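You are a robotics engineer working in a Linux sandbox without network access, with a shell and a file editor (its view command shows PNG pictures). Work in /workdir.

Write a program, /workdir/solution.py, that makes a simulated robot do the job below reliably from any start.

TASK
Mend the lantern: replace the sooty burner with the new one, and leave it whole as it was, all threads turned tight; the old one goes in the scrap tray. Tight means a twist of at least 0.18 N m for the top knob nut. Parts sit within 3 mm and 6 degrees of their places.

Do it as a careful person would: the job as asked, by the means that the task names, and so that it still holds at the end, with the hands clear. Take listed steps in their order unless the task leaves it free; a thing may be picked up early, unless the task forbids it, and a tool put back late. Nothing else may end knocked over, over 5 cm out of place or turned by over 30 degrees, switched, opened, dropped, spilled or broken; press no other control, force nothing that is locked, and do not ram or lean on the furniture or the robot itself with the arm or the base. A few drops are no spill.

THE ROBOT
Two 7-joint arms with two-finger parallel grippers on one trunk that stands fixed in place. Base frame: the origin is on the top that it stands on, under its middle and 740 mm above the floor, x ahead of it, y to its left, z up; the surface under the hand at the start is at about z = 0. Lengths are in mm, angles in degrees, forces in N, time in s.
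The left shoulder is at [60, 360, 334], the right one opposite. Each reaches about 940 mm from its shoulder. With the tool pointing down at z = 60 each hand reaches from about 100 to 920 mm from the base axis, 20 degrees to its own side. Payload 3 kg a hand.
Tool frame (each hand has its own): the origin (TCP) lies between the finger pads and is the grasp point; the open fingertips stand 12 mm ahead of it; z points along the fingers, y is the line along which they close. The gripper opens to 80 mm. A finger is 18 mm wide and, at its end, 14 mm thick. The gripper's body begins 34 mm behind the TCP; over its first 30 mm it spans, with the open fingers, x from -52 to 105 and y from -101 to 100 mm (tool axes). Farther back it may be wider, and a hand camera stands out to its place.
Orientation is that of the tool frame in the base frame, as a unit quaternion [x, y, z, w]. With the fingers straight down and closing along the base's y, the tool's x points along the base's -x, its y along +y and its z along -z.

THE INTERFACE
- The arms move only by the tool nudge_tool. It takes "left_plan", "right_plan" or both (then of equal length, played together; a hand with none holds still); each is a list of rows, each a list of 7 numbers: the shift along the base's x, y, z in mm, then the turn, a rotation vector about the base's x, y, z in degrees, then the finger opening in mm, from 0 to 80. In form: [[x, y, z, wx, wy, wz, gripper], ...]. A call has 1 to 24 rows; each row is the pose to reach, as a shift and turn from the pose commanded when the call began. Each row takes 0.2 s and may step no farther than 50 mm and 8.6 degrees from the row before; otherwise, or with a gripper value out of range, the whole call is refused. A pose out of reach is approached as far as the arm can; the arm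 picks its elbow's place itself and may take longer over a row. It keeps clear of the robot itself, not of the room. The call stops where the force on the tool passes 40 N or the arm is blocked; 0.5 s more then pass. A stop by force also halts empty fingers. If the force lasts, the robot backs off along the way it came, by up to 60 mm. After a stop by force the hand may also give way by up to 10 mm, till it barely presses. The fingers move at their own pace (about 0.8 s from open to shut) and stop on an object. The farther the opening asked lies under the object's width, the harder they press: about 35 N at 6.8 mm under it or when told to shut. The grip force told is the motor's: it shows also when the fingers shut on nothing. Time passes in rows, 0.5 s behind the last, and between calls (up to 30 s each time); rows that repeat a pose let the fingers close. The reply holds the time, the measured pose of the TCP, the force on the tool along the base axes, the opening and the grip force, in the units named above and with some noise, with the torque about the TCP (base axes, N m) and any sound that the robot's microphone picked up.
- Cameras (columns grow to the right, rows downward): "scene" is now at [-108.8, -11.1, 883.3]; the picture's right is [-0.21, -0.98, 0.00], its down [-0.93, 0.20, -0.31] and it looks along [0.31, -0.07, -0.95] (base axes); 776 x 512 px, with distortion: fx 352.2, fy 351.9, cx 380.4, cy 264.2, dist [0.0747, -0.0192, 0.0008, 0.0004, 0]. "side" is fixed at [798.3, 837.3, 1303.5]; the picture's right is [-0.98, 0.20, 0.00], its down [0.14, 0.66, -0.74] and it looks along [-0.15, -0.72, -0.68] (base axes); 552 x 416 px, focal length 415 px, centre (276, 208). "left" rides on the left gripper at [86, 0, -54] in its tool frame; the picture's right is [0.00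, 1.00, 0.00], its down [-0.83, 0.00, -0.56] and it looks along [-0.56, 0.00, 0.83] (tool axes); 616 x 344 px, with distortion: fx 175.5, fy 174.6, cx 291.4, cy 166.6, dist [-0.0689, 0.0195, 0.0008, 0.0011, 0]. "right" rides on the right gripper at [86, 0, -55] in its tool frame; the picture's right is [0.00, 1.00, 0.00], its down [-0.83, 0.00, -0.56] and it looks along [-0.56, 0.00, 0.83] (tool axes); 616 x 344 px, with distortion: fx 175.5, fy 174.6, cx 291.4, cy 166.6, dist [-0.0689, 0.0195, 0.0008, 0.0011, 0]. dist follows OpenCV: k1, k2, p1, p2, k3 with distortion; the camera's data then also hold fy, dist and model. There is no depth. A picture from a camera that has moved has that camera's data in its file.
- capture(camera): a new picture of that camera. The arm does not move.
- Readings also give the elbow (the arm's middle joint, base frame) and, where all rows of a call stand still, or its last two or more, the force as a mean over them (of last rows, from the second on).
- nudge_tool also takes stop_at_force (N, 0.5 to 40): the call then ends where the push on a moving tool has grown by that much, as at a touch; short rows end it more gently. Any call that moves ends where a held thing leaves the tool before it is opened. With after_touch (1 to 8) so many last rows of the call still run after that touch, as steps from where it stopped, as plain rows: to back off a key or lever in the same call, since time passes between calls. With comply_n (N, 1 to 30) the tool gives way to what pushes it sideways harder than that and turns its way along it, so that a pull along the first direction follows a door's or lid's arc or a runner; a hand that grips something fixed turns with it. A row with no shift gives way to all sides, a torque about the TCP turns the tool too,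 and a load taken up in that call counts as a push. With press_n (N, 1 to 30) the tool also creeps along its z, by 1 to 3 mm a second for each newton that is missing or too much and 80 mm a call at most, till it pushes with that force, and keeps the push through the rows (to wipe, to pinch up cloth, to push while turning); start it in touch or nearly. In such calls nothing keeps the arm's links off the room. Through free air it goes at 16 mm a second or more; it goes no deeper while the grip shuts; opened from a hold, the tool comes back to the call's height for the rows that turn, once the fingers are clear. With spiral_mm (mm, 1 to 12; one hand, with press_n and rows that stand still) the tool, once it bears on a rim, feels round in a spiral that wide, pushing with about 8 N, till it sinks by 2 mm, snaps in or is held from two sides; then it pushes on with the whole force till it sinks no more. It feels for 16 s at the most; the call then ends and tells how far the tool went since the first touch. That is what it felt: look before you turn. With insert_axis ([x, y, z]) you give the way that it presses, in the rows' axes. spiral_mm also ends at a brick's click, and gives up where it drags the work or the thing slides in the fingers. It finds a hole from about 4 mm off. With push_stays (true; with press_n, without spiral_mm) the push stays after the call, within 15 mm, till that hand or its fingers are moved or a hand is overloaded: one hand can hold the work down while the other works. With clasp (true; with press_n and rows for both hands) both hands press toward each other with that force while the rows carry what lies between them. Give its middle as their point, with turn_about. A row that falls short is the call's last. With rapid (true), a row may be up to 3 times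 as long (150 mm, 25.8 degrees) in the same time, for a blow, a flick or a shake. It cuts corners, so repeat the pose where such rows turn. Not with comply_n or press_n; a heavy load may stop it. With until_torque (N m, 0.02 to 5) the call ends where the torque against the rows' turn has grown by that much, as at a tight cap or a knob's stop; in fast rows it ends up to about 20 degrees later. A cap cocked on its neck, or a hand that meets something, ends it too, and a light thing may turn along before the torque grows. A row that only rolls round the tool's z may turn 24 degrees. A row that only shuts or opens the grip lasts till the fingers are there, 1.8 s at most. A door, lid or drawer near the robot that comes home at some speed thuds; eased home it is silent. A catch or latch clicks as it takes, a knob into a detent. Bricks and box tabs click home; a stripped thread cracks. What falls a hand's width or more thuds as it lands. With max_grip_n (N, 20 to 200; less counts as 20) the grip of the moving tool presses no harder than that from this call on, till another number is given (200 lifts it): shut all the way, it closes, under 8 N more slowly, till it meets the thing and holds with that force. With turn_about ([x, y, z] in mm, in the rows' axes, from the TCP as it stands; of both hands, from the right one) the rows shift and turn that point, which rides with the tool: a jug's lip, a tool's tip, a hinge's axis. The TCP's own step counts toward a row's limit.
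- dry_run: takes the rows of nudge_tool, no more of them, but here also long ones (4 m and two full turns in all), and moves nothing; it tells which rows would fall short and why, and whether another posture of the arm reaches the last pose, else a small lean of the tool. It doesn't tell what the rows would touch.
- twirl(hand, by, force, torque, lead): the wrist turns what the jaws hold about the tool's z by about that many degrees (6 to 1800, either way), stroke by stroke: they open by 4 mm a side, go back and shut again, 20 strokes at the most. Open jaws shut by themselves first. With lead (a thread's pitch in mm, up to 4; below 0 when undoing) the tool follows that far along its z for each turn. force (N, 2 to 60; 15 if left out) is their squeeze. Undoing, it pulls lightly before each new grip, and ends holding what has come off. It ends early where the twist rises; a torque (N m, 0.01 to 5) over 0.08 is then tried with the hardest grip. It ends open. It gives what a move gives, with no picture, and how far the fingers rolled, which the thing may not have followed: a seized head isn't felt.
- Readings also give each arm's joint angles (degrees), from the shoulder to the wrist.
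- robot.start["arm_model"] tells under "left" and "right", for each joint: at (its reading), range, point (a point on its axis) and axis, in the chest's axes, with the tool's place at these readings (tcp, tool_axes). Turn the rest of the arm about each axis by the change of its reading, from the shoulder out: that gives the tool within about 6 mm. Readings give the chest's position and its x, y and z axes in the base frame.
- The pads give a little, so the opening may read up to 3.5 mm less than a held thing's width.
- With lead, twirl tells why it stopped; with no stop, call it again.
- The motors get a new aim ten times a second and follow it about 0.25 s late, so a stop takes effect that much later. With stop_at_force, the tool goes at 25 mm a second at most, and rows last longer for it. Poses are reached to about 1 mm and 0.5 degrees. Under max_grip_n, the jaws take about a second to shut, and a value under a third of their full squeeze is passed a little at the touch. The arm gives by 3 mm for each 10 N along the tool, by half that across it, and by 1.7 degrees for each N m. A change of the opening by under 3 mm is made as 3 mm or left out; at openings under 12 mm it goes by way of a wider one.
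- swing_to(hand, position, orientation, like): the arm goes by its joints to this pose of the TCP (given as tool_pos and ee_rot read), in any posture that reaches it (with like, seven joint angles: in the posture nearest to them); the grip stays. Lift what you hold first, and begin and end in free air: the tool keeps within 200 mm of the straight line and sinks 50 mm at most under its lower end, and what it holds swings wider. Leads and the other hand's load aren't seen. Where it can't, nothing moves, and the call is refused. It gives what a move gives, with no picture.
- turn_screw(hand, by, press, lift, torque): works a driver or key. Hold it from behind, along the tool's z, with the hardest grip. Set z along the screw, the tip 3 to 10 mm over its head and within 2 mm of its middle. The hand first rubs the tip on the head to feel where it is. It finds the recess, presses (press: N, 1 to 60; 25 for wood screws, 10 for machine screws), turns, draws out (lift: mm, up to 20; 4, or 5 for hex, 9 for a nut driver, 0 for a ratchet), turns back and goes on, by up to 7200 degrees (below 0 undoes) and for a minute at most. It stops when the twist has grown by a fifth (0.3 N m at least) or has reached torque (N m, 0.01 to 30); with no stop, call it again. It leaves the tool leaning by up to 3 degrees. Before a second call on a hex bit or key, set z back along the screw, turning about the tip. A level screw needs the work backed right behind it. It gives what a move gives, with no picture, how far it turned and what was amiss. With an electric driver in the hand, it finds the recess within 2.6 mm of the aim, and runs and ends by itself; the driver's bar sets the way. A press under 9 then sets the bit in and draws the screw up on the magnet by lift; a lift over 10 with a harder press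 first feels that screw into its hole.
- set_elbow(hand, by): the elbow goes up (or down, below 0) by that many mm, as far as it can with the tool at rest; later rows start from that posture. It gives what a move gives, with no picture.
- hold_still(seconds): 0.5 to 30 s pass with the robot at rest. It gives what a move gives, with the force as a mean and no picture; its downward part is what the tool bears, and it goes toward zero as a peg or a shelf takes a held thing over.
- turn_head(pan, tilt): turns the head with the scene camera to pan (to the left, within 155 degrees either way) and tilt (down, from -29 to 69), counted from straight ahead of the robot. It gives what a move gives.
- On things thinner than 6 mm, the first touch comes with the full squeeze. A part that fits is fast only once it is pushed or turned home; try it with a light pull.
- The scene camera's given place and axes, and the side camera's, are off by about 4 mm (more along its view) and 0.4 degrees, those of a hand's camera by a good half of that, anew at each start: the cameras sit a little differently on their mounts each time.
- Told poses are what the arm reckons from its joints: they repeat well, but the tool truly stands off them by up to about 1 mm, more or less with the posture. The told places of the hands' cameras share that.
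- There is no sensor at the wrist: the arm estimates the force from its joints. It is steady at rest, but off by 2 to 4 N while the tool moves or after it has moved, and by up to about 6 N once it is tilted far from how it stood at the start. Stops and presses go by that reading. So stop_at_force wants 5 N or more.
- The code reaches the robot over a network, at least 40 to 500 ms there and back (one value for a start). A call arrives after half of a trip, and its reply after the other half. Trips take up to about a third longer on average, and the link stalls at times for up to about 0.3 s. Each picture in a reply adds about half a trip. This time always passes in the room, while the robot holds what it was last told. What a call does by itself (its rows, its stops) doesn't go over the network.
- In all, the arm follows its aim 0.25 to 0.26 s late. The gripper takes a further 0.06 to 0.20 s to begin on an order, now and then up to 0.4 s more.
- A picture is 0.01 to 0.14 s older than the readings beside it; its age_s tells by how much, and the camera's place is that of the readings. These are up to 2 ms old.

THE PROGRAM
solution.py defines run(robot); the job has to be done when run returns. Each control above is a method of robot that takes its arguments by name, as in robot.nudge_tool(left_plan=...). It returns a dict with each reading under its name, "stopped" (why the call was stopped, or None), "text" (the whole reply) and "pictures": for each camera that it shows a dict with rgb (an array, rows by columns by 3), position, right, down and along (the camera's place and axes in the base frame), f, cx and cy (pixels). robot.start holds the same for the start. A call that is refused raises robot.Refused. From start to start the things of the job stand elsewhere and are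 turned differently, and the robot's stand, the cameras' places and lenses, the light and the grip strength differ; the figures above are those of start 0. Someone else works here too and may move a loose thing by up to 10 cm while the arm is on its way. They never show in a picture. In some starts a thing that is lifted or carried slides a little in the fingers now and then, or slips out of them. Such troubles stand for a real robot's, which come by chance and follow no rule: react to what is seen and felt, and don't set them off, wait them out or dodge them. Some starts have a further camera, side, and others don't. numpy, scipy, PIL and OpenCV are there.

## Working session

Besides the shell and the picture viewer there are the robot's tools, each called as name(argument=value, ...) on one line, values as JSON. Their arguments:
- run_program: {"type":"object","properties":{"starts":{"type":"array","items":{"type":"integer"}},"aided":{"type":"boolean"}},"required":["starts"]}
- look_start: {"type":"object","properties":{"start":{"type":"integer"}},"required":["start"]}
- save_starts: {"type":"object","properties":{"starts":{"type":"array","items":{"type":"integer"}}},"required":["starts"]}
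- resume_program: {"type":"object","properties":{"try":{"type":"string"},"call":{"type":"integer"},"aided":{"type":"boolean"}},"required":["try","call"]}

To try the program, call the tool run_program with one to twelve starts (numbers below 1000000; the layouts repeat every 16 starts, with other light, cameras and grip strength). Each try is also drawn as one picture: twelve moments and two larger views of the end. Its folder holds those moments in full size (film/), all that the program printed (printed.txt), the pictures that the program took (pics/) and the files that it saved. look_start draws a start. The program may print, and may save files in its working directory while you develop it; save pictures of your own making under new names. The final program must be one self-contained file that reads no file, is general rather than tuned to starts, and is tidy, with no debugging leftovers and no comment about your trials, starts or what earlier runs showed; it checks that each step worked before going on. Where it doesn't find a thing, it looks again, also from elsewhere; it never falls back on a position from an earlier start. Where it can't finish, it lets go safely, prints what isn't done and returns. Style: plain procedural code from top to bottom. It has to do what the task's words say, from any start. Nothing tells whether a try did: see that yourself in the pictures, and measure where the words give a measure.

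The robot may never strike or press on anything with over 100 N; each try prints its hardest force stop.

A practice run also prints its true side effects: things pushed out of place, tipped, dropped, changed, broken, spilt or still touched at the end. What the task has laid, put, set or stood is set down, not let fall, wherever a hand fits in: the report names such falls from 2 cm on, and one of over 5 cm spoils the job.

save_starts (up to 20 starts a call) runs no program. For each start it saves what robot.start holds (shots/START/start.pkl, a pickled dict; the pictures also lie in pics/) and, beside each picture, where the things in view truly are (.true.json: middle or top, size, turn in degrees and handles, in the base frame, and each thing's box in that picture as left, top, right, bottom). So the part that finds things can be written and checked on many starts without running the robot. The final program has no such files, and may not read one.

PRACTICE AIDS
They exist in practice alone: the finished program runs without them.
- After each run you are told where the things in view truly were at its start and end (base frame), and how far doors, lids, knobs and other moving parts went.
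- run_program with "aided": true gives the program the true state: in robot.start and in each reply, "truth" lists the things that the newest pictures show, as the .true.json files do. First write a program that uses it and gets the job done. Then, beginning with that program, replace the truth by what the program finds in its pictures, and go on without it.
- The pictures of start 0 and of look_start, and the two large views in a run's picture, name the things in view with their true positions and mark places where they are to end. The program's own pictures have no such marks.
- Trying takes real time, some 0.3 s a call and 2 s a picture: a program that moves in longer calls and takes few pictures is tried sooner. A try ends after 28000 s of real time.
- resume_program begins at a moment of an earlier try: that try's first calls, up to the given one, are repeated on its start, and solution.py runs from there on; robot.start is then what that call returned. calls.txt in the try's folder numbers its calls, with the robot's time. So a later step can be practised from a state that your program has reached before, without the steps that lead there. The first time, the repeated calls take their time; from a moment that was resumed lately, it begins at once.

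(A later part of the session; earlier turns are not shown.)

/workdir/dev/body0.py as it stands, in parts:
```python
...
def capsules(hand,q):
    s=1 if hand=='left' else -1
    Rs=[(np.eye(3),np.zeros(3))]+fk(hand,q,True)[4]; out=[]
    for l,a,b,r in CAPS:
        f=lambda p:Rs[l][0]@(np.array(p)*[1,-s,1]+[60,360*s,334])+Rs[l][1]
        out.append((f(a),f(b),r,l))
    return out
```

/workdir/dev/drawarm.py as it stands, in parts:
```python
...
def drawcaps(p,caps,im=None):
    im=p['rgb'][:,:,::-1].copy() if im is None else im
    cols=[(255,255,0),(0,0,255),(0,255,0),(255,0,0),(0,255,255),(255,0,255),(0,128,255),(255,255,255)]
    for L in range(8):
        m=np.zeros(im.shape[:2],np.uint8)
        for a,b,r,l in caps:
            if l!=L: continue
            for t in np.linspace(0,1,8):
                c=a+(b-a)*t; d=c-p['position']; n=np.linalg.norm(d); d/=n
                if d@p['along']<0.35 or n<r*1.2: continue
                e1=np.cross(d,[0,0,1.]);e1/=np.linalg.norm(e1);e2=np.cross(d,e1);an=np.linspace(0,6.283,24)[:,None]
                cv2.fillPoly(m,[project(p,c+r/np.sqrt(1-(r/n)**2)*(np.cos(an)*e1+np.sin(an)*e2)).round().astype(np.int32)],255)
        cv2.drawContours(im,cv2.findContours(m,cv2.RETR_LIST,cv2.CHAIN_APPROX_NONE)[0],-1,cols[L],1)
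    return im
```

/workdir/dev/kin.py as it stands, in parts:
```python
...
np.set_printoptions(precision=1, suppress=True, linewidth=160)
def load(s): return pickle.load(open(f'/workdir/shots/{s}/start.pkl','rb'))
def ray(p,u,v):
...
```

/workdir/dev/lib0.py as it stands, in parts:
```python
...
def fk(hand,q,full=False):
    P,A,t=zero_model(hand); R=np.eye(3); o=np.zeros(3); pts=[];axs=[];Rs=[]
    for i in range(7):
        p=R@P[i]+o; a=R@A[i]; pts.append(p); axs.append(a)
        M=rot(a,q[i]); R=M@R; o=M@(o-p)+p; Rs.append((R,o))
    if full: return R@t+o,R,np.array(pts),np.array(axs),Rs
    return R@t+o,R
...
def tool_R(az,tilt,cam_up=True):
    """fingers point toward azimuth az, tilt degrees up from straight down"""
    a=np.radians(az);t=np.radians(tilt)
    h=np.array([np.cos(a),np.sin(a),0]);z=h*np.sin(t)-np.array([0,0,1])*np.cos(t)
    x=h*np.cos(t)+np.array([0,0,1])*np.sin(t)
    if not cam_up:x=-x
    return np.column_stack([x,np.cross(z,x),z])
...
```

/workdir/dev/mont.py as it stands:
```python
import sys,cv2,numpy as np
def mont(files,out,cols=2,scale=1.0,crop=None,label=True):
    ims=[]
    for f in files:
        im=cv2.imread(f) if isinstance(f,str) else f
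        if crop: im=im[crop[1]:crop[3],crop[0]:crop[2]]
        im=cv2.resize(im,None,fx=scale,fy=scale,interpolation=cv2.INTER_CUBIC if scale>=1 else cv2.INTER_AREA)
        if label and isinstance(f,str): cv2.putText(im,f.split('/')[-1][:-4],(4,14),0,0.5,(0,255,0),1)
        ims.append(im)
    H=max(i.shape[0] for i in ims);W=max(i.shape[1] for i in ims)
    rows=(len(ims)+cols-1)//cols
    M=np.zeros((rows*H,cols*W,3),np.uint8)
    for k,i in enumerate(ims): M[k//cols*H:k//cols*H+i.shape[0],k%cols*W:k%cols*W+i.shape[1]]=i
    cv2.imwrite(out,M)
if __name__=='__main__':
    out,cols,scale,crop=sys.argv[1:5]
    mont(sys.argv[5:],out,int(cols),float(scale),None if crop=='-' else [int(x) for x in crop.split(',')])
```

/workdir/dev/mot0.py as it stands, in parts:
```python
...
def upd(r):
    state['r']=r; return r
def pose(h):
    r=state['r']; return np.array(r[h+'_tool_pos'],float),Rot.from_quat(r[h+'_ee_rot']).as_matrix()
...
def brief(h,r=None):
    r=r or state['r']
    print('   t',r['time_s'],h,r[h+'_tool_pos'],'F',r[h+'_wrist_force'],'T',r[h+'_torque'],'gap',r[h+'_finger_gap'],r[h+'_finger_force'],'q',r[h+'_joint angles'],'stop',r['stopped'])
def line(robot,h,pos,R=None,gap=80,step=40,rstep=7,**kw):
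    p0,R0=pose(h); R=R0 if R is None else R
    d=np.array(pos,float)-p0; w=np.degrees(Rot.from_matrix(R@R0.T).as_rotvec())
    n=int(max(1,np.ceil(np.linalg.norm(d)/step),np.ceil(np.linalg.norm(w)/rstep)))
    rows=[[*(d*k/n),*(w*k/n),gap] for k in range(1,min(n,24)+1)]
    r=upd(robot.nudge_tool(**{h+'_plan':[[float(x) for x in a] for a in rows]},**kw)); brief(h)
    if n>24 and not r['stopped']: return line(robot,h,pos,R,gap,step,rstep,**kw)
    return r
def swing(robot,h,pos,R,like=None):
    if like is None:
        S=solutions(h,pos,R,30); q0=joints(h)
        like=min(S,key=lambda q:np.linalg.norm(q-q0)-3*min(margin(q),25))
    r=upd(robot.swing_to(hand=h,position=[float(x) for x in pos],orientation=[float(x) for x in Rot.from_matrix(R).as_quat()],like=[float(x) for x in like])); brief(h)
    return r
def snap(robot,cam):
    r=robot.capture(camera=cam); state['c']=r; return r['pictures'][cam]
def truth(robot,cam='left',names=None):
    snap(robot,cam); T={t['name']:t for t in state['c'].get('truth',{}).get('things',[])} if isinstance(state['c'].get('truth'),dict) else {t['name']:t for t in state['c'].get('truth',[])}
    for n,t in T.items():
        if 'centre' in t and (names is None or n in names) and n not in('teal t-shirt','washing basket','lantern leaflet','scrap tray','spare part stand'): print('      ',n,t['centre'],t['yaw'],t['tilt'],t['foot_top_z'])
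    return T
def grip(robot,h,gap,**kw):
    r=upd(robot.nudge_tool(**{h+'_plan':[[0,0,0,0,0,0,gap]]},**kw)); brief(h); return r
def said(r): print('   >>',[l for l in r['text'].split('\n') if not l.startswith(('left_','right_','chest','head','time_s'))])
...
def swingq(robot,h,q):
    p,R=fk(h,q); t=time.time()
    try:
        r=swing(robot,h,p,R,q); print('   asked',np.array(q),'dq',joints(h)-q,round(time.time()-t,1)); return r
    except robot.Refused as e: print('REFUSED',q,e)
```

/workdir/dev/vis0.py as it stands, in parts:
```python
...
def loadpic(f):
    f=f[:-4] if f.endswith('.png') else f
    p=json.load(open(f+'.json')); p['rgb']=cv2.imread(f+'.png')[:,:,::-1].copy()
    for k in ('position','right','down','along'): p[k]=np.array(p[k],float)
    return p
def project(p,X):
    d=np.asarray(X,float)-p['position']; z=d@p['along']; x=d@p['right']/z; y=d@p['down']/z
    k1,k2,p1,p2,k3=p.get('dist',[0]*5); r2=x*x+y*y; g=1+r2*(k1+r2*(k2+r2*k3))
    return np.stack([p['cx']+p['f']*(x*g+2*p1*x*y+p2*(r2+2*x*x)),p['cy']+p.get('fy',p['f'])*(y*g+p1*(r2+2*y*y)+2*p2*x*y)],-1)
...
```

```bash
cd /workdir; python3 - <<'EOF'
import sys; sys.path.insert(0,'dev')
from mont import *; from vis0 import *
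P='runs/004_start9/pics/'
def planeview(p,ax,rng,s=2):
    U,V=np.meshgrid(np.arange(rng[0],rng[1],1/s),np.arange(rng[3],rng[2],-1/s))
    X=U[...,None]*np.eye(3)[ax]+V[...,None]*np.array([0,0,1.])
    m=project(p,X).astype(np.float32); im=cv2.remap(p['rgb'][:,:,::-1].copy(),m[...,0],m[...,1],cv2.INTER_CUBIC)
    for u in range(rng[0],rng[1],50):
        cv2.putText(im,str(u),(int((u-rng[0])*s),12),0,0.4,(0,255,0),1)
        for v in range(rng[2],rng[3],50):
            cv2.circle(im,(int((u-rng[0])*s),int((rng[3]-v)*s)),2,(0,255,0) if u and v else (0,0,255),-1)
            if u==rng[0]: cv2.putText(im,str(v),(0,int((rng[3]-v)*s)),0,0.4,(0,255,0),1)
    return im
import pickle
ims=[planeview(loadpic(P+'013_left'),1,(-150,150,-50,400),1.6),planeview(loadpic(P+'013_left'),0,(-200,150,-50,400),1.6)]
for s in (3,12): ims.append(planeview(pickle.load(open(f'shots/{s}/start.pkl','rb'))['pictures']['side'],0,(-250,150,-50,950),0.72))
mont(ims,'pics/a.png',4)
for s in range(16): print(s,pickle.load(open(f'shots/{s}/start.pkl','rb'))['pictures']['side']['position'],end='; ')
EOF
```

```text
0 [ 798.3  837.3 1303.5]; 1 [ 625.4  635.4 1065.1]; 2 [693.  776.7 413.8]; 3 [1649.6 -631.3 1521.6]; 4 [ 1201.3 -2966.1  1499.1]; 5 [-1175.8   170.4   391.2]; 6 [-497.6 1345.   639.8]; 7 [-792.   106.9 1328.5]; 8 [1133.2  916.1 1211.8]; 9 [-819.4  164.3 1152.5]; 10 [1694.9 -240.4 1411. ]; 11 [  971.  -2838.4   446.4]; 12 [-493.5  867.3  497.6]; 13 [2144.5 -807.9 1020.9]; 14 [ 1021.1 -2889.3   354.5]; 15 [1559.9 -419.1 1410.6]; 
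```

View /workdir/pics/a.png

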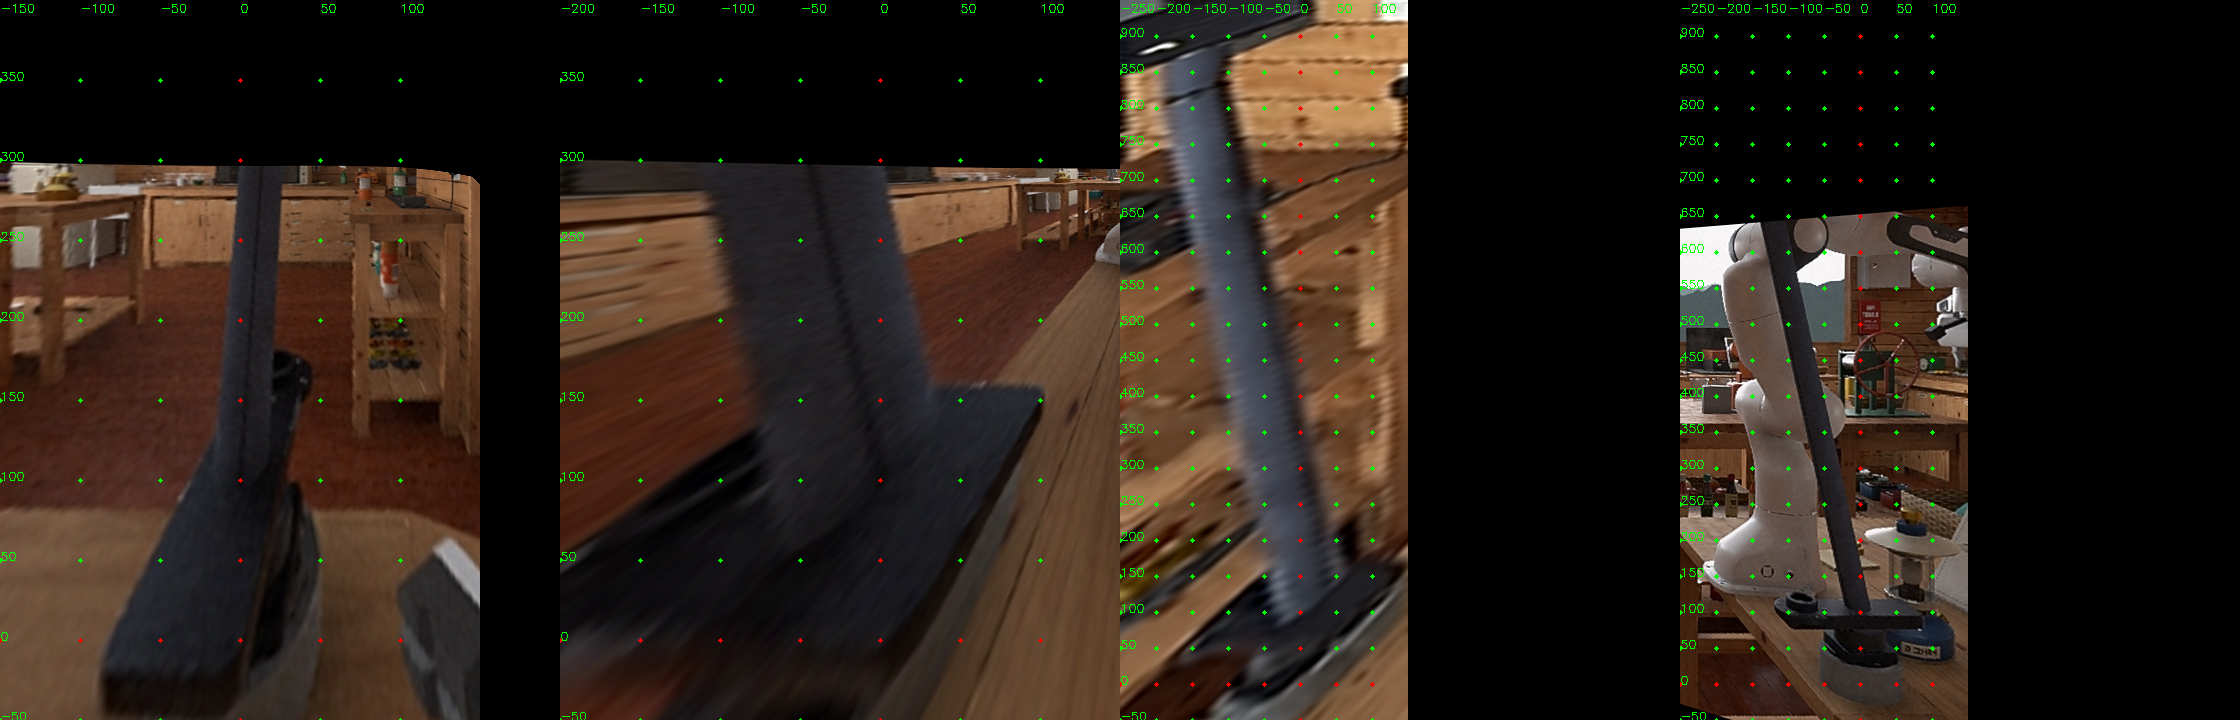

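```bash
cd /workdir/dev
cat > e3.py <<'EOF'
def run(robot):
    upd(robot.start)
    L=np.array([164.6,-170.2,0]); up=lambda z:np.array([0,0,z])
    D=tool_R(170,0,True)
    swingq(robot,'right',[-85,-20,0,120,0,70,-20])
    line(robot,'left',L+up(330),tool_R(180,0,True))
    line(robot,'left',L+up(260),D,gap=50); truth(robot)
    line(robot,'left',L+up(206),D,gap=50); truth(robot,names=[])
    r=grip(robot,'left',0,max_grip_n=25); said(r); truth(robot,names=['top knob nut','hire lantern tank'])
    for k in range(8):
        r=upd(robot.twirl(hand='left',by=-180,force=30,lead=-2)); brief('left'); said(r)
        truth(robot,names=['top knob nut','hire lantern tank'])
        if r['left_finger_gap']<30: break
EOF
cat lib0.py mot0.py e3.py > ../solution.py
```

```text
(no output)
```

run_program(starts=[1], aided=true)

```text
start 1: the program ran to its end; ended at 230 s after 24 calls; force stops 0; side effects: none; picture: runs/008_start1/film.png
truly, at the start (base frame, mm): hire lantern tank middle [164.0, -171.0, 99.0], turned -125.0 degrees; burner middle [195.0, -345.0, 21.0], turned -171.0 degrees; lantern shade middle [165.0, -170.0, 175.0], turned -125.0 degrees; top knob nut middle [165.0, -170.0, 200.0], turned -125.0 degrees; sooty burner middle [165.0, -170.0, 87.0], turned -125.0 degrees; scrap tray top [229.0, 334.0, 4.0], turned -98.0 degrees; lantern leaflet middle [440.0, 58.0, 133.0], turned -82.0 degrees; teal t-shirt middle [621.0, -416.0, 37.0], its own corners (two of the hem, then the upper outer ends) [[542.0, -420.0, 6.0], [614.0, -412.0, 6.0], [670.0, -514.0, 6.0], [566.0, -339.0, 6.0]], the middle of its top edge [705.0, -438.0, 10.0], 21% lying open; washing basket middle [618.0, -425.0, 40.0], turned -90.0 degrees; spare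 part stand middle [230.0, -383.0, 11.0], turned -115.0 degrees
truly, at the end (base frame, mm): hire lantern tank middle [164.0, -171.0, 99.0], turned -124.0 degrees; burner middle [195.0, -345.0, 21.0], turned -171.0 degrees; lantern shade middle [165.0, -170.0, 175.0], turned -123.0 degrees; top knob nut middle [164.0, -170.0, 204.0], turned -123.0 degrees; sooty burner middle [164.0, -170.0, 87.0], turned -124.0 degrees; scrap tray top [229.0, 334.0, 4.0], turned -98.0 degrees; spare part stand middle [230.0, -383.0, 11.0], turned -115.0 degrees; lantern leaflet middle [440.0, 58.0, 133.0], turned -82.0 degrees

   >> ['fingers rolled: -180.0', 'strokes: 3']
       hire lantern tank [164.0, -171.0, 99.0] -125.0 0 [0.0, 198.0]
       top knob nut [165.0, -170.0, 201.0] 56.0 0 [190.0, 211.0]
   t 54.5 left [164.2, -170.5, 206.7] F [1.2, 0.6, 0.7] T [-0.1, 0.16, -0.06] gap 44.0 0.0 q [10.4, 24.0, 70.3, 126.7, -30.8, 48.9, 91.1] stop None
   >> ['fingers rolled: -180.0', 'strokes: 2']
       hire lantern tank [164.0, -171.0, 99.0] -125.0 0 [0.0, 198.0]
       top knob nut [165.0, -170.0, 201.0] -124.0 0 [191.0, 212.0]
   t 83.5 left [164.3, -170.3, 207.2] F [1.2, 0.4, 0.8] T [-0.07, 0.17, -0.14] gap 44.0 0.1 q [19.1, 17.1, 60.9, 127.2, -21.5, 46.4, 84.9] stop None
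   >> ['fingers rolled: -180.0', 'strokes: 3']
       hire lantern tank [164.0, -171.0, 99.0] -125.0 0 [0.0, 198.0]
       top knob nut [165.0, -170.0, 202.0] 56.0 0 [191.0, 212.0]
   t 112.7 left [164.1, -170.2, 207.6] F [1.9, -1.1, -0.2] T [0.13, 0.27, 0.01] gap 44.0 0.1 q [26.8, 14.0, 53.0, 127.2, -16.6, 45.9, 81.8] stop None
   >> ['fingers rolled: -180.0', 'strokes: 3']
       hire lantern tank [164.0, -171.0, 99.0] -125.0 0 [0.0, 198.0]
       top knob nut [165.0, -170.0, 202.0] -124.0 0 [192.0, 213.0]
   t 141.7 left [164.5, -170.5, 208.0] F [0.5, 0.6, 0.1] T [-0.13, 0.04, -0.03] gap 44.3 0.1 q [33.0, 12.8, 46.7, 126.5, -13.8, 46.7, 80.0] stop None
   >> ['fingers rolled: -180.0', 'strokes: 3']
       hire lantern tank [164.0, -171.0, 99.0] -125.0 0 [0.0, 198.0]
       top knob nut [165.0, -170.0, 203.0] 56.0 0 [192.0, 213.0]
   t 170.6 left [164.2, -170.1, 208.7] F [0.9, 1.6, 1.0] T [-0.24, 0.1, 0.07] gap 44.0 0.1 q [36.9, 11.4, 42.5, 127.2, -10.8, 45.5, 78.0] stop None
   >> ['fingers rolled: -180.0', 'strokes: 3']
       hire lantern tank [164.0, -171.0, 99.0] -124.0 0 [0.0, 198.0]
       top knob nut [165.0, -170.0, 203.0] -123.0 0 [193.0, 214.0]
   t 200.2 left [164.2, -170.0, 208.9] F [2.3, -1.1, 1.0] T [-0.07, 0.21, -0.05] gap 44.0 0.0 q [39.9, 10.6, 39.3, 127.6, -9.0, 44.7, 76.9] stop None
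   >> ['fingers rolled: -180.0', 'strokes: 3']
       hire lantern tank [164.0, -171.0, 99.0] -124.0 0 [0.0, 198.0]
       top knob nut [165.0, -170.0, 204.0] 57.0 0 [193.0, 214.0]
   t 230.0 left [164.7, -169.8, 209.7] F [0.9, -0.4, 2.1] T [0.06, 0.19, -0.19] gap 45.3 0.0 q [42.0, 9.8, 37.0, 128.3, -8.0, 43.5, 76.1] stop None
   >> ['fingers rolled: -180.0', 'strokes: 3']
       hire lantern tank [164.0, -171.0, 99.0] -124.0 0 [0.0, 198.0]
       top knob nut [164.0, -170.0, 204.0] -123.0 0 [194.0, 215.0]
```

```bash
cd /workdir; D=$(ls -d runs/*/ | tail -1); cut -c1-330 $D/printed.txt | head -30
```

```text
   t 2.5 right [101.5, -842.6, 485.3] F [1.9, 1.1, -0.2] T [-0.09, 0.35, -0.33] gap 80.0 0.1 q [-85.2, -20.0, 0.1, 120.0, 0.0, 70.0, -20.3] stop None
   asked [-85 -20   0 120   0  70 -20] dq [-0.2  0.   0.1  0.   0.   0.  -0.3] 2.2
   t 5.0 left [163.8, -170.2, 329.5] F [2.0, 0.5, 2.4] T [-0.11, 0.22, 0.02] gap 80.0 0.0 q [49.5, -1.2, 29.4, 120.1, 0.4, 60.9, 78.5] stop None
   t 6.0 left [165.4, -170.7, 266.6] F [3.7, -0.2, 2.1] T [-0.05, 0.43, 0.07] gap 49.9 0.0 q [49.4, 3.8, 29.6, 124.6, -1.8, 52.4, 71.0] stop None
       hire lantern tank [164.0, -171.0, 99.0] -125.0 0 [0.0, 198.0]
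       burner [195.0, -345.0, 21.0] -171.0 0 [9.0, 33.0]
       lantern shade [165.0, -170.0, 175.0] -125.0 0 [160.0, 190.0]
       top knob nut [165.0, -170.0, 200.0] -125.0 0 [190.0, 211.0]
       sooty burner [165.0, -170.0, 87.0] -125.0 0 [75.0, 99.0]
   t 9.8 left [164.1, -169.4, 205.8] F [2.8, 1.1, 1.0] T [-0.1, 0.32, -0.02] gap 49.9 0.0 q [1.2, 63.2, 89.8, 122.9, -67.3, 75.5, 111.2] stop None
   t 11.9 left [163.9, -170.1, 205.9] F [3.2, 0.1, 0.8] T [-0.29, 0.38, -0.02] gap 28.2 23.3 q [1.5, 63.1, 89.7, 122.5, -67.1, 75.7, 111.2] stop None
   >> ["left joints allow a turn about the tool's z of: [320.0, -10.0]"]
       hire lantern tank [164.0, -171.0, 99.0] -125.0 0 [0.0, 198.0]
       top knob nut [165.0, -170.0, 200.0] -125.0 0 [190.0, 211.0]
   t 43.2 left [164.1, -170.3, 206.2] F [0.5, -0.3, 0.9] T [0.13, 0.0, 0.02] gap 44.0 0.1 q [1.2, 60.5, 88.8, 123.0, -65.7, 73.2, -68.9] stop None
   >> ['fingers rolled: -180.0', 'strokes: 3']
       hire lantern tank [164.0, -171.0, 99.0] -125.0 0 [0.0, 198.0]
       top knob nut [165.0, -170.0, 201.0] 56.0 0 [190.0, 211.0]
   t 54.5 left [164.2, -170.5, 206.7] F [1.2, 0.6, 0.7] T [-0.1, 0.16, -0.06] gap 44.0 0.0 q [10.4, 24.0, 70.3, 126.7, -30.8, 48.9, 91.1] stop None
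   >> ['fingers rolled: -180.0', 'strokes: 2']
       hire lantern tank [164.0, -171.0, 99.0] -125.0 0 [0.0, 198.0]
       top knob nut [165.0, -170.0, 201.0] -124.0 0 [191.0, 212.0]
   t 83.5 left [164.3, -170.3, 207.2] F [1.2, 0.4, 0.8] T [-0.07, 0.17, -0.14] gap 44.0 0.1 q [19.1, 17.1, 60.9, 127.2, -21.5, 46.4, 84.9] stop None
   >> ['fingers rolled: -180.0', 'strokes: 3']
       hire lantern tank [164.0, -171.0, 99.0] -125.0 0 [0.0, 198.0]
       top knob nut [165.0, -170.0, 202.0] 56.0 0 [191.0, 212.0]
   t 112.7 left [164.1, -170.2, 207.6] F [1.9, -1.1, -0.2] T [0.13, 0.27, 0.01] gap 44.0 0.1 q [26.8, 14.0, 53.0, 127.2, -16.6, 45.9, 81.8] stop None
   >> ['fingers rolled: -180.0', 'strokes: 3']
       hire lantern tank [164.0, -171.0, 99.0] -125.0 0 [0.0, 198.0]
       top knob nut [165.0, -170.0, 202.0] -124.0 0 [192.0, 213.0]
```

```bash
cd /workdir/dev; cat $(ls -d ../runs/*/ | tail -1)calls.txt | cut -c1-150 | head -12; ls -la --time-style=full-iso $(ls -d ../runs/*/ | tail -1) | head; python3 - <<'EOF'
from body0 import *
def segd(a,b,c,d):
    t=np.linspace(0,1,15)[:,None]; P=a+(b-a)*t; u=d-c; n=u@u+1e-9
    s=np.clip((P-c)@u/n,0,1)[:,None]; return np.linalg.norm(P-c-s*u,axis=1).min()
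O=capsules('right',[-85.2, -20.0, 0.1, 120.0, 0.0, 70.0, -20.3])
for q in ([49.5, -1.2, 29.4, 120.1, 0.4, 60.9, 78.5],[49.4, 3.8, 29.6, 124.6, -1.8, 52.4, 71.0],[1.2, 63.2, 89.8, 122.9, -67.3, 75.5, 111.2],[42.0, 9.8, 37.0, 128.3, -8.0, 43.5, 76.1]):
    L=capsules('left',q)
    print(sorted((round(segd(a,b,c,d)-r-r2),i,j) for i,(a,b,r,l) in enumerate(L) if l>=3 for j,(c,d,r2,l2) in enumerate(O))[:5])
EOF
```

```text
1 2.5 s swing_to
2 5.0 s nudge_tool
3 6.0 s nudge_tool
4 6.1 s capture
5 9.8 s nudge_tool
6 10.0 s capture
7 11.9 s nudge_tool
8 12.0 s capture
9 43.2 s twirl
10 43.3 s capture
11 54.5 s twirl
12 54.6 s capture
total 1604
drwxr-xr-x 4 agent agent    4096 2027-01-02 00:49:32.952768251 +0000 .
drwxr-xr-x 9 agent agent    4096 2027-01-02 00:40:10.996744549 +0000 ..
-rw-r--r-- 1 agent agent     425 1970-01-01 00:00:00.000000000 +0000 calls.txt
drwxr-xr-x 2 agent agent    4096 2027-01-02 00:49:32.940768251 +0000 film
-rw-r--r-- 1 agent agent 1607800 1970-01-01 00:00:00.000000000 +0000 film.png
drwxr-xr-x 2 agent agent    4096 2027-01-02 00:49:14.480834889 +0000 pics
-rw-r--r-- 1 agent agent    4001 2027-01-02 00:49:14.488767473 +0000 printed.txt
-rw-r--r-- 1 agent agent    5362 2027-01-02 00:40:11.002773033 +0000 solution.py
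[(27, 23, 6), (28, 24, 6), (31, 23, 7), (38, 24, 5), (39, 22, 7)]
[(21, 23, 6), (23, 23, 5), (26, 24, 5), (27, 24, 6), (31, 22, 6)]
[(34, 22, 5), (35, 22, 6), (35, 23, 5), (36, 23, 6), (50, 24, 5)]
[(34, 23, 5), (35, 22, 5), (35, 22, 6), (35, 23, 6), (48, 24, 5)]
```

```bash
cd /workdir/dev
cat > e3.py <<'EOF'
def run(robot):
    upd(robot.hold_still(seconds=0.5)); t=time.time()
    for k in range(3):
        r=upd(robot.twirl(hand='left',by=-1800,force=30,lead=-1)); brief('left'); said(r)
        truth(robot,names=['top knob nut','hire lantern tank']); print(time.time()-t)
        if r['left_finger_gap']<30: break
    p,R=pose('left')
    line(robot,'left',p+[0,0,25],gap=0); truth(robot)
EOF
cat lib0.py mot0.py e3.py > ../solution.py
```

```text
(no output)
```

resume_program(try="008_start1", call=24, aided=true)

```text
start 1: the program ran to its end; ended at 293 s after 5 calls; force stops 0; side effects: lp nut is still touched; picture: runs/009_start1/film.png
truly, at the start (base frame, mm): hire lantern tank middle [164.0, -171.0, 99.0], turned -125.0 degrees; burner middle [195.0, -345.0, 21.0], turned -171.0 degrees; lantern shade middle [165.0, -170.0, 175.0], turned -125.0 degrees; top knob nut middle [165.0, -170.0, 200.0], turned -125.0 degrees; sooty burner middle [165.0, -170.0, 87.0], turned -125.0 degrees; scrap tray top [229.0, 334.0, 4.0], turned -98.0 degrees; lantern leaflet middle [440.0, 58.0, 133.0], turned -82.0 degrees; teal t-shirt middle [621.0, -416.0, 37.0], its own corners (two of the hem, then the upper outer ends) [[542.0, -420.0, 6.0], [614.0, -412.0, 6.0], [670.0, -514.0, 6.0], [566.0, -339.0, 6.0]], the middle of its top edge [705.0, -438.0, 10.0], 21% lying open; washing basket middle [618.0, -425.0, 40.0], turned -90.0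 degrees; spare part stand middle [230.0, -383.0, 11.0], turned -115.0 degrees
truly, at the end (base frame, mm): hire lantern tank middle [164.0, -171.0, 99.0], turned -124.0 degrees; burner middle [195.0, -345.0, 21.0], turned -171.0 degrees; lantern shade middle [165.0, -170.0, 175.0], turned -122.0 degrees; top knob nut middle [165.0, -169.0, 237.0], turned -103.0 degrees; sooty burner middle [165.0, -170.0, 87.0], turned -124.0 degrees; scrap tray top [229.0, 334.0, 4.0], turned -98.0 degrees; spare part stand middle [230.0, -383.0, 11.0], turned -115.0 degrees; lantern leaflet middle [440.0, 58.0, 133.0], turned -82.0 degrees
   t 292.0 left [164.4, -169.9, 216.8] F [0.8, 2.0, 0.9] T [-0.21, 0.1, -0.14] gap 28.5 23.8 q [47.7, 8.3, 31.3, 128.1, -5.2, 44.4, 94.6] stop it has come off its thread and is still held
   >> ['fingers rolled: -740.0', 'strokes: 5', 'stopped: it has come off its thread and is still held']
       hire lantern tank [164.0, -171.0, 99.0] -124.0 0 [0.0, 198.0]
       top knob nut [165.0, -170.0, 212.0] -103.0 1 [201.0, 223.0]
128.2944622039795
   t 293.0 left [164.2, -169.5, 242.3] F [1.7, 1.3, 0.1] T [-0.15, 0.21, -0.11] gap 28.5 24.7 q [47.3, 5.5, 31.8, 127.0, -3.0, 47.9, 93.1] stop None
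       hire lantern tank [164.0, -171.0, 99.0] -124.0 0 [0.0, 198.0]
       burner [195.0, -345.0, 21.0] -171.0 0 [9.0, 33.0]
       lantern shade [165.0, -170.0, 175.0] -122.0 0 [160.0, 190.0]
       top knob nut [165.0, -169.0, 237.0] -103.0 1 [226.0, 248.0]
       sooty burner [165.0, -170.0, 87.0] -124.0 0 [75.0, 99.0]
```

```bash
cd /workdir; ls runs dev; cat runs/009_start1/calls.txt | tail -8
```

```text
dev:
an1.py
body0.py
drawarm.py
e1.py
e2.py
e3.py
e4.py
kin.py
lib0.py
mont.py
mot0.py
vis0.py

runs:
002_start1
003_start1
004_start9
005_start1
006_start1
007_start1
008_start1
009_start1
22 200.3 s capture
23 230.0 s twirl
24 230.2 s capture
25 231.4 s hold_still
26 292.0 s twirl
27 292.1 s capture
28 293.0 s nudge_tool
29 293.1 s capture
```

```bash
cd /workdir/dev; sed -i "s/'stop',r\['stopped'\])/'stop',r['stopped'],[l for l in r['text'].split('\\\\n') if 'reach' in l or 'sound' in l or 'heard' in l])/" mot0.py; grep -n "'stop'" mot0.py; cat > e3.py <<'EOF'
def rows_(robot,h,rows,**kw):
    r=upd(robot.nudge_tool(**{h+'_plan':[[float(x) for x in a] for a in rows]},**kw)); brief(h); return r
def run(robot):
    upd(robot.start)
    L=np.array([164.6,-170.2,0]); up=lambda z:np.array([0,0,z])
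    swingq(robot,'right',[-90,25,85,100,25,75,-20])
    line(robot,'left',L+up(300),tool_R(90,0,True),gap=40)
    line(robot,'left',L+up(206),tool_R(30,0,True),gap=36)
    for k in range(17):
        rows=[[0,0,0,0,0,0,24]]+[[0,0,.066*i,0,0,24*i,24] for i in range(1,6)]+[[0,0,.33,0,0,120,24]]+[[0,0,.33,0,0,120,36]]+[[0,0,.33,0,0,24*i,36] for i in range(4,-1,-1)]
        rows_(robot,'left',rows)
        if k in(0,1,8,16): truth(robot,names=['top knob nut','hire lantern tank'])
    r=upd(robot.twirl(hand='left',by=-720,force=25,lead=-1)); brief('left'); said(r)
    truth(robot,names=['top knob nut','hire lantern tank'])
    p,R=pose('left')
    line(robot,'left',p+[0,0,30],gap=0); truth(robot,names=[])
    line(robot,'left',(290,-60,260),tool_R(90,0),gap=0)
    line(robot,'left',(290,-60,30),gap=0)
    line(robot,'left',(290,-60,10),gap=0,step=4,stop_at_force=5); truth(robot,names=['top knob nut'])
    grip(robot,'left',50)
    line(robot,'left',(290,-60,60),gap=50); truth(robot,names=['top knob nut'])
    line(robot,'left',(250,-100,260),gap=60)
    line(robot,'left',L+up(230),gap=60); snap(robot,'left')
    line(robot,'left',L+up(188),gap=60)
    grip(robot,'left',0,max_grip_n=20); snap(robot,'left')
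    line(robot,'left',L+up(260),gap=0); truth(robot)
    line(robot,'left',(310,-250,260),gap=0)
    line(robot,'left',(310,-250,45),gap=0)
    line(robot,'left',(310,-250,20),gap=0,step=4,stop_at_force=5); truth(robot,names=['lantern shade'])
    grip(robot,'left',70)
    line(robot,'left',(310,-250,80),gap=70); truth(robot,names=['lantern shade'])
    line(robot,'left',(280,-200,270),gap=80)
    line(robot,'left',L+up(225),gap=80); truth(robot)
    line(robot,'left',L+up(225),tool_R(-100,45),gap=80) if 0 else None
    line(robot,'left',L+[20,60,260],gap=80)
    swing(robot,'left',L+[0,0,230],tool_R(-100,55)); truth(robot,names=[])
    line(robot,'left',L+[10,60,130],tool_R(-100,80)) if 0 else None
    line(robot,'left',L+[10,60,230],tool_R(-100,75))
    line(robot,'left',L+[10,60,130],tool_R(-100,90)); truth(robot,names=[])
EOF
cat lib0.py mot0.py e3.py > ../solution.py; python3 -c "
from lib0 import *
f=fk('right',[-90,25,85,100,25,75,-20],True);print(f[0],f[1],f[2])"
```

```text
10:    print('   t',r['time_s'],h,r[h+'_tool_pos'],'F',r[h+'_wrist_force'],'T',r[h+'_torque'],'gap',r[h+'_finger_gap'],r[h+'_finger_force'],'q',r[h+'_joint angles'],'stop',r['stopped'],[l for l in r['text'].split('\n') if 'reach' in l or 'sound' in l or 'heard' in l])
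[ 647.9 -401.2  478.5] [[-1.  -0.2  0.1]
 [-0.   0.7  0.7]
 [-0.2  0.7 -0.7]] [[  60.  -360.   334. ]
 [  60.  -360.   334. ]
 [  60.  -493.5  620.4]
 [ 142.2 -500.1  617.4]
 [ 533.2 -537.2  616.1]
 [ 533.2 -537.2  616.1]
 [ 634.1 -475.6  543.9]]
```

run_program(starts=[1], aided=true)

```text
start 1: the program ran to its end; ended at 120 s after 59 calls; force stops 0; side effects: none; picture: runs/010_start1/film.png
truly, at the start (base frame, mm): hire lantern tank middle [164.0, -171.0, 99.0], turned -125.0 degrees; burner middle [195.0, -345.0, 21.0], turned -171.0 degrees; lantern shade middle [165.0, -170.0, 175.0], turned -125.0 degrees; top knob nut middle [165.0, -170.0, 200.0], turned -125.0 degrees; sooty burner middle [165.0, -170.0, 87.0], turned -125.0 degrees; scrap tray top [229.0, 334.0, 4.0], turned -98.0 degrees; lantern leaflet middle [440.0, 58.0, 133.0], turned -82.0 degrees; teal t-shirt middle [621.0, -416.0, 37.0], its own corners (two of the hem, then the upper outer ends) [[542.0, -420.0, 6.0], [614.0, -412.0, 6.0], [670.0, -514.0, 6.0], [566.0, -339.0, 6.0]], the middle of its top edge [705.0, -438.0, 10.0], 21% lying open; washing basket middle [618.0, -425.0, 40.0], turned -90.0 degrees; spare part stand middle [230.0, -383.0, 11.0], turned -115.0 degrees
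truly, at the end (base frame, mm): hire lantern tank middle [164.0, -171.0, 99.0], turned -124.0 degrees; burner middle [195.0, -345.0, 21.0], turned -171.0 degrees; gauze mantle middle [165.0, -171.0, 117.0], turned -124.0 degrees; lantern globe middle [165.0, -171.0, 110.0], turned -124.0 degrees; heat shield middle [165.0, -171.0, 154.0], turned -124.0 degrees; slotted chimney middle [165.0, -171.0, 161.0], turned -124.0 degrees; lantern shade middle [311.0, -251.0, 15.0], turned -124.0 degrees; top knob nut middle [290.0, -60.0, 11.0], turned -180.0 degrees; sooty burner middle [165.0, -171.0, 87.0], turned -124.0 degrees; scrap tray top [229.0, 334.0, 4.0], turned -98.0 degrees; spare part stand middle [230.0, -383.0, 11.0], turned -115.0 degrees; lantern leaflet middle [441.0, 58.0, 133.0], turned -81.0 degrees; teal t-shirt middle [621.0, -416.0, 37.0], its own corners (two of the hem, then the upper outer ends) [[542.0, -420.0, 6.0], [614.0, -412.0, 6.0], [670.0, -514.0, 6.0], [566.0, -339.0, 6.0]], the middle of its top edge [705.0, -438.0, 10.0], 21% lying open
] -124.0 0 [75.0, 99.0]
   t 102.0 left [310.1, -250.7, 260.3] F [0.7, 0.2, 0.7] T [-0.06, 0.07, -0.02] gap 39.1 20.1 q [56.5, 23.6, 12.9, 97.6, -5.8, 59.5, -18.4] stop None []
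   t 103.9 left [309.5, -250.7, 45.0] F [1.9, 0.3, 2.3] T [-0.08, 0.23, -0.03] gap 39.1 20.5 q [59.4, 43.2, 8.9, 100.3, -10.0, 37.1, -15.8] stop None []
   t 105.8 left [310.4, -250.3, 28.7] F [2.4, -0.4, 1.8] T [-0.01, 0.19, 0.12] gap 39.1 19.8 q [59.5, 45.3, 8.7, 99.5, -10.4, 36.0, -15.7] stop stopped in row 7 (left hand): the force on the tool changed by as much as was asked; the commanded pose now lies on the row's line, as far along as the tool got []
       lantern shade [311.0, -252.0, 15.0] -124.0 0 [0.0, 30.0]
   t 107.2 left [310.5, -249.2, 28.5] F [2.1, -0.7, 1.9] T [0.06, 0.17, 0.08] gap 70.1 0.1 q [59.5, 45.2, 8.7, 99.7, -10.4, 35.8, -15.7] stop None []
   t 108.3 left [309.5, -250.4, 79.9] F [1.4, 0.8, 1.2] T [-0.13, 0.11, -0.04] gap 70.1 0.0 q [58.6, 39.2, 9.9, 101.4, -9.6, 40.2, -16.1] stop None []
       lantern shade [311.0, -251.0, 15.0] -124.0 0 [0.0, 30.0]
   t 110.2 left [280.0, -199.6, 269.9] F [2.2, -1.1, 2.7] T [0.01, 0.18, 0.07] gap 80.0 0.0 q [54.6, 13.0, 14.8, 111.7, -3.9, 55.8, -18.6] stop None []
   t 111.7 left [164.8, -170.2, 224.8] F [3.6, 0.4, 1.2] T [-0.01, 0.34, 0.11] gap 80.0 0.0 q [59.3, 7.0, 19.7, 127.4, -3.3, 46.0, -8.4] stop None []
       hire lantern tank [164.0, -171.0, 99.0] -124.0 0 [0.0, 198.0]
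       burner [195.0, -345.0, 21.0] -171.0 0 [9.0, 33.0]
       lantern globe [165.0, -171.0, 110.0] -124.0 0 [75.0, 145.0]
       heat shield [165.0, -171.0, 154.0] -124.0 0 [145.0, 162.0]
       slotted chimney [165.0, -171.0, 161.0] -124.0 0 [149.0, 172.0]
       lantern shade [311.0, -251.0, 15.0] -124.0 0 [0.0, 30.0]
       top knob nut [290.0, -60.0, 11.0] -180.0 0 [0.0, 21.0]
       sooty burner [165.0, -171.0, 87.0] -124.0 0 [75.0, 99.0]
   t 112.9 left [184.0, -110.2, 260.1] F [1.8, -0.4, 0.8] T [-0.06, 0.14, -0.04] gap 80.0 0.0 q [56.6, -5.5, 18.5, 136.2, 2.6, 48.8, -16.4] stop None []
   t 116.9 left [164.5, -170.1, 230.3] F [-0.6, 1.5, 1.4] T [0.0, -0.15, -0.18] gap 80.0 0.0 q [58.4, 1.6, 21.0, 138.7, 127.8, 21.0, 37.7] stop None []
   t 118.3 left [174.7, -110.7, 230.1] F [1.1, -0.3, 2.9] T [0.11, -0.14, -0.6] gap 80.0 0.0 q [52.9, -6.0, 15.5, 156.3, 139.2, 51.8, 21.0] stop None []
   t 119.5 left [174.6, -110.0, 129.8] F [1.0, -0.2, 0.3] T [-0.12, 0.01, -0.47] gap 80.0 0.1 q [48.1, 22.9, 11.4, 153.5, 138.5, 84.2, -1.1] stop None []
```

```bash
cd /workdir; D=$(ls -d runs/*/ | tail -1); echo $D; cut -c1-230 $D/printed.txt | sed -n '1,12p;20,46p'; ls $D/pics/*.png
```

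```text
runs/010_start1/
   t 3.2 right [647.6, -400.9, 479.1] F [-0.4, 1.7, -0.6] T [-0.23, 0.01, -0.19] gap 80.0 0.1 q [-89.8, 24.2, 84.3, 99.8, 25.9, 75.4, -20.7] stop None []
   asked [-90  25  85 100  25  75 -20] dq [ 0.2 -0.8 -0.7 -0.2  0.9  0.4 -0.7] 2.4
   t 6.5 left [164.2, -169.8, 299.9] F [3.7, 0.1, 1.6] T [0.07, 0.38, 0.04] gap 40.0 0.0 q [49.4, 0.7, 29.6, 122.8, -0.5, 56.6, -10.7] stop None []
   t 8.9 left [164.8, -170.6, 206.1] F [2.5, -0.9, 2.6] T [0.13, 0.27, 0.1] gap 36.0 0.0 q [47.2, 10.2, 32.0, 127.6, -7.7, 44.4, -65.7] stop None []
   t 12.5 left [164.6, -170.3, 206.1] F [2.4, 0.6, -0.4] T [0.06, 0.26, -0.03] gap 36.3 0.1 q [49.2, 9.7, 30.0, 127.9, -7.1, 43.8, -66.4] stop None []
       hire lantern tank [164.0, -171.0, 99.0] -125.0 0 [0.0, 198.0]
       top knob nut [165.0, -171.0, 201.0] -4.0 0 [190.0, 211.0]
   t 16.4 left [165.2, -170.6, 206.9] F [3.5, 1.0, 2.3] T [-0.25, 0.36, -0.01] gap 36.0 0.0 q [46.4, 10.1, 32.6, 127.6, -7.5, 44.2, -66.1] stop None []
       hire lantern tank [164.0, -171.0, 99.0] -125.0 0 [0.0, 198.0]
       top knob nut [165.0, -171.0, 201.0] 116.0 0 [191.0, 212.0]
   t 20.2 left [165.0, -170.1, 206.9] F [0.6, 0.8, 2.9] T [-0.21, 0.02, 0.04] gap 36.0 0.0 q [48.3, 9.9, 30.7, 127.6, -7.0, 44.4, -66.7] stop None []
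   t 24.0 left [164.8, -170.1, 207.4] F [1.1, 0.4, 0.5] T [-0.16, 0.14, 0.0] gap 36.0 0.1 q [46.0, 10.0, 33.1, 127.7, -7.8, 44.3, -66.1] stop None []
   t 46.6 left [164.7, -170.4, 209.0] F [0.5, 0.5, 0.2] T [-0.07, 0.08, -0.03] gap 36.0 0.1 q [45.6, 9.9, 33.6, 127.7, -7.9, 44.5, -65.8] stop None []
   t 50.4 left [164.7, -170.8, 209.5] F [2.0, 0.6, 0.2] T [-0.09, 0.21, -0.03] gap 35.6 0.1 q [48.4, 9.5, 30.8, 127.7, -6.9, 44.4, -66.5] stop None []
   t 54.1 left [164.7, -170.7, 209.5] F [3.7, 0.9, 0.3] T [-0.14, 0.37, 0.04] gap 36.3 0.0 q [46.0, 9.8, 33.1, 127.6, -7.6, 44.6, -65.9] stop None []
   t 57.7 left [164.2, -170.8, 210.3] F [3.2, 0.6, 0.6] T [-0.08, 0.3, 0.11] gap 35.6 0.1 q [49.0, 9.5, 30.1, 127.5, -6.8, 44.8, -66.9] stop None []
   t 61.3 left [165.2, -170.4, 210.3] F [2.1, 2.3, 0.3] T [-0.31, 0.24, -0.04] gap 36.0 0.1 q [46.5, 9.7, 32.6, 127.4, -7.6, 44.9, -66.0] stop None []
   t 65.1 left [165.0, -170.3, 210.5] F [2.2, 0.4, 0.6] T [-0.2, 0.19, -0.06] gap 35.6 0.0 q [49.3, 9.3, 29.8, 127.6, -6.2, 44.6, -67.2] stop None []
   t 68.9 left [164.5, -170.7, 211.4] F [2.5, -0.6, 0.0] T [-0.04, 0.22, 0.04] gap 35.6 0.0 q [46.7, 9.6, 32.4, 127.4, -7.0, 45.0, -66.6] stop None []
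   t 72.5 left [164.7, -170.7, 211.3] F [1.1, -0.1, 2.5] T [-0.01, 0.04, 0.01] gap 36.3 0.0 q [49.5, 9.3, 29.6, 127.4, -6.3, 44.9, -67.2] stop None []
       hire lantern tank [164.0, -171.0, 99.0] -124.0 0 [0.0, 198.0]
       top knob nut [165.0, -171.0, 206.0] 120.0 0 [196.0, 217.0]
   t 81.4 left [164.4, -170.8, 216.4] F [2.4, -1.8, -0.6] T [0.16, 0.28, -0.17] gap 29.1 24.6 q [61.4, 7.8, 17.7, 127.5, -3.5, 45.0, 101.3] stop it has come off its thread and is still held []
   >> ['fingers rolled: -170.0', 'strokes: 2', 'stopped: it has come off its thread and is still held']
       hire lantern tank [164.0, -171.0, 99.0] -124.0 0 [0.0, 198.0]
       top knob nut [165.0, -171.0, 211.0] -70.0 0 [201.0, 222.0]
   t 82.5 left [164.4, -170.0, 247.1] F [2.3, -0.6, 1.4] T [0.01, 0.1, -0.02] gap 29.1 40.5 q [61.0, 4.8, 18.0, 126.3, -2.1, 49.1, 100.3] stop None []
   t 86.6 left [290.0, -60.6, 259.7] F [2.3, 0.6, 1.9] T [-0.22, 0.25, -0.06] gap 29.1 40.9 q [51.8, -6.3, 9.5, 137.3, 1.2, 48.9, -29.2] stop None []
   t 88.4 left [290.1, -60.2, 30.0] F [0.1, 0.5, 1.4] T [-0.08, 0.02, -0.02] gap 29.1 41.2 q [55.3, 25.3, 4.7, 139.3, -7.6, 15.6, -22.7] stop None []
   t 90.3 left [289.6, -60.6, 15.8] F [1.0, 0.8, 2.0] T [-0.02, 0.02, 0.13] gap 29.1 40.6 q [56.3, 27.7, 3.7, 138.6, -8.6, 13.8, -21.9] stop stopped in row 6 (left hand): the force on the tool changed by as much as was asked; the 
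       top knob nut [290.0, -61.0, 11.0] -180.0 0 [0.0, 21.0]
   t 91.8 left [289.9, -59.5, 15.7] F [1.8, -0.5, 1.9] T [0.05, -0.02, 0.03] gap 49.9 0.0 q [55.5, 27.6, 4.4, 138.7, -8.1, 13.9, -22.5] stop None []
   t 92.8 left [290.2, -60.0, 60.3] F [0.1, 0.3, 1.3] T [-0.03, -0.11, 0.08] gap 49.9 0.1 q [53.4, 20.3, 6.8, 140.5, -6.6, 19.4, -23.8] stop None []
       top knob nut [290.0, -60.0, 11.0] -180.0 0 [0.0, 21.0]
   t 94.8 left [249.4, -100.6, 260.5] F [2.4, 1.1, 2.6] T [-0.08, 0.19, -0.1] gap 60.1 0.0 q [53.9, -3.4, 13.6, 133.8, 1.2, 49.5, -23.0] stop None []
   t 96.2 left [164.3, -170.3, 228.7] F [2.5, 0.2, 0.4] T [-0.07, 0.4, 0.03] gap 60.1 0.1 q [59.4, 6.6, 19.6, 127.1, -2.9, 46.7, -8.8] stop None []
   t 97.4 left [164.9, -169.2, 188.4] F [2.0, -0.8, 1.4] T [0.07, 0.19, 0.14] gap 60.1 0.0 q [59.5, 10.8, 19.3, 128.7, -5.2, 41.2, -7.3] stop None []
   t 99.0 left [165.0, -169.2, 188.6] F [2.2, -0.5, 1.4] T [0.05, 0.2, 0.14] gap 39.1 20.2 q [59.5, 10.8, 19.3, 128.7, -5.3, 41.2, -7.3] stop None []
   t 100.2 left [164.9, -170.3, 259.9] F [1.5, 1.6, 0.2] T [-0.15, 0.13, -0.15] gap 39.1 20.1 q [58.4, 3.9, 20.5, 125.3, -1.6, 51.1, -9.8] stop None []
runs/010_start1//pics/000_left.png
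runs/010_start1//pics/000_right.png
runs/010_start1//pics/000_scene.png
runs/010_start1//pics/000_side.png
runs/010_start1//pics/007_left.png
runs/010_start1//pics/009_left.png
runs/010_start1//pics/021_left.png
runs/010_start1//pics/034_left.png
runs/010_start1//pics/037_left.png
runs/010_start1//pics/039_left.png
runs/010_start1//pics/044_left.png
runs/010_start1//pics/048_left.png
runs/010_start1//pics/051_left.png
runs/010_start1//pics/055_left.png
runs/010_start1//pics/057_left.png
runs/010_start1//pics/062_left.png
runs/010_start1//pics/065_left.png
runs/010_start1//pics/069_left.png
runs/010_start1//pics/073_left.png
runs/010_start1//pics/076_left.png
```

```bash
cd /workdir; P=runs/010_start1/pics; python3 dev/mont.py pics/a.png 4 1.9 190,30,400,330 $P/039_left.png $P/048_left.png $P/051_left.png $P/057_left.png $P/065_left.png $P/069_left.png $P/073_left.png $P/076_left.png
```

```text
(no output)
```

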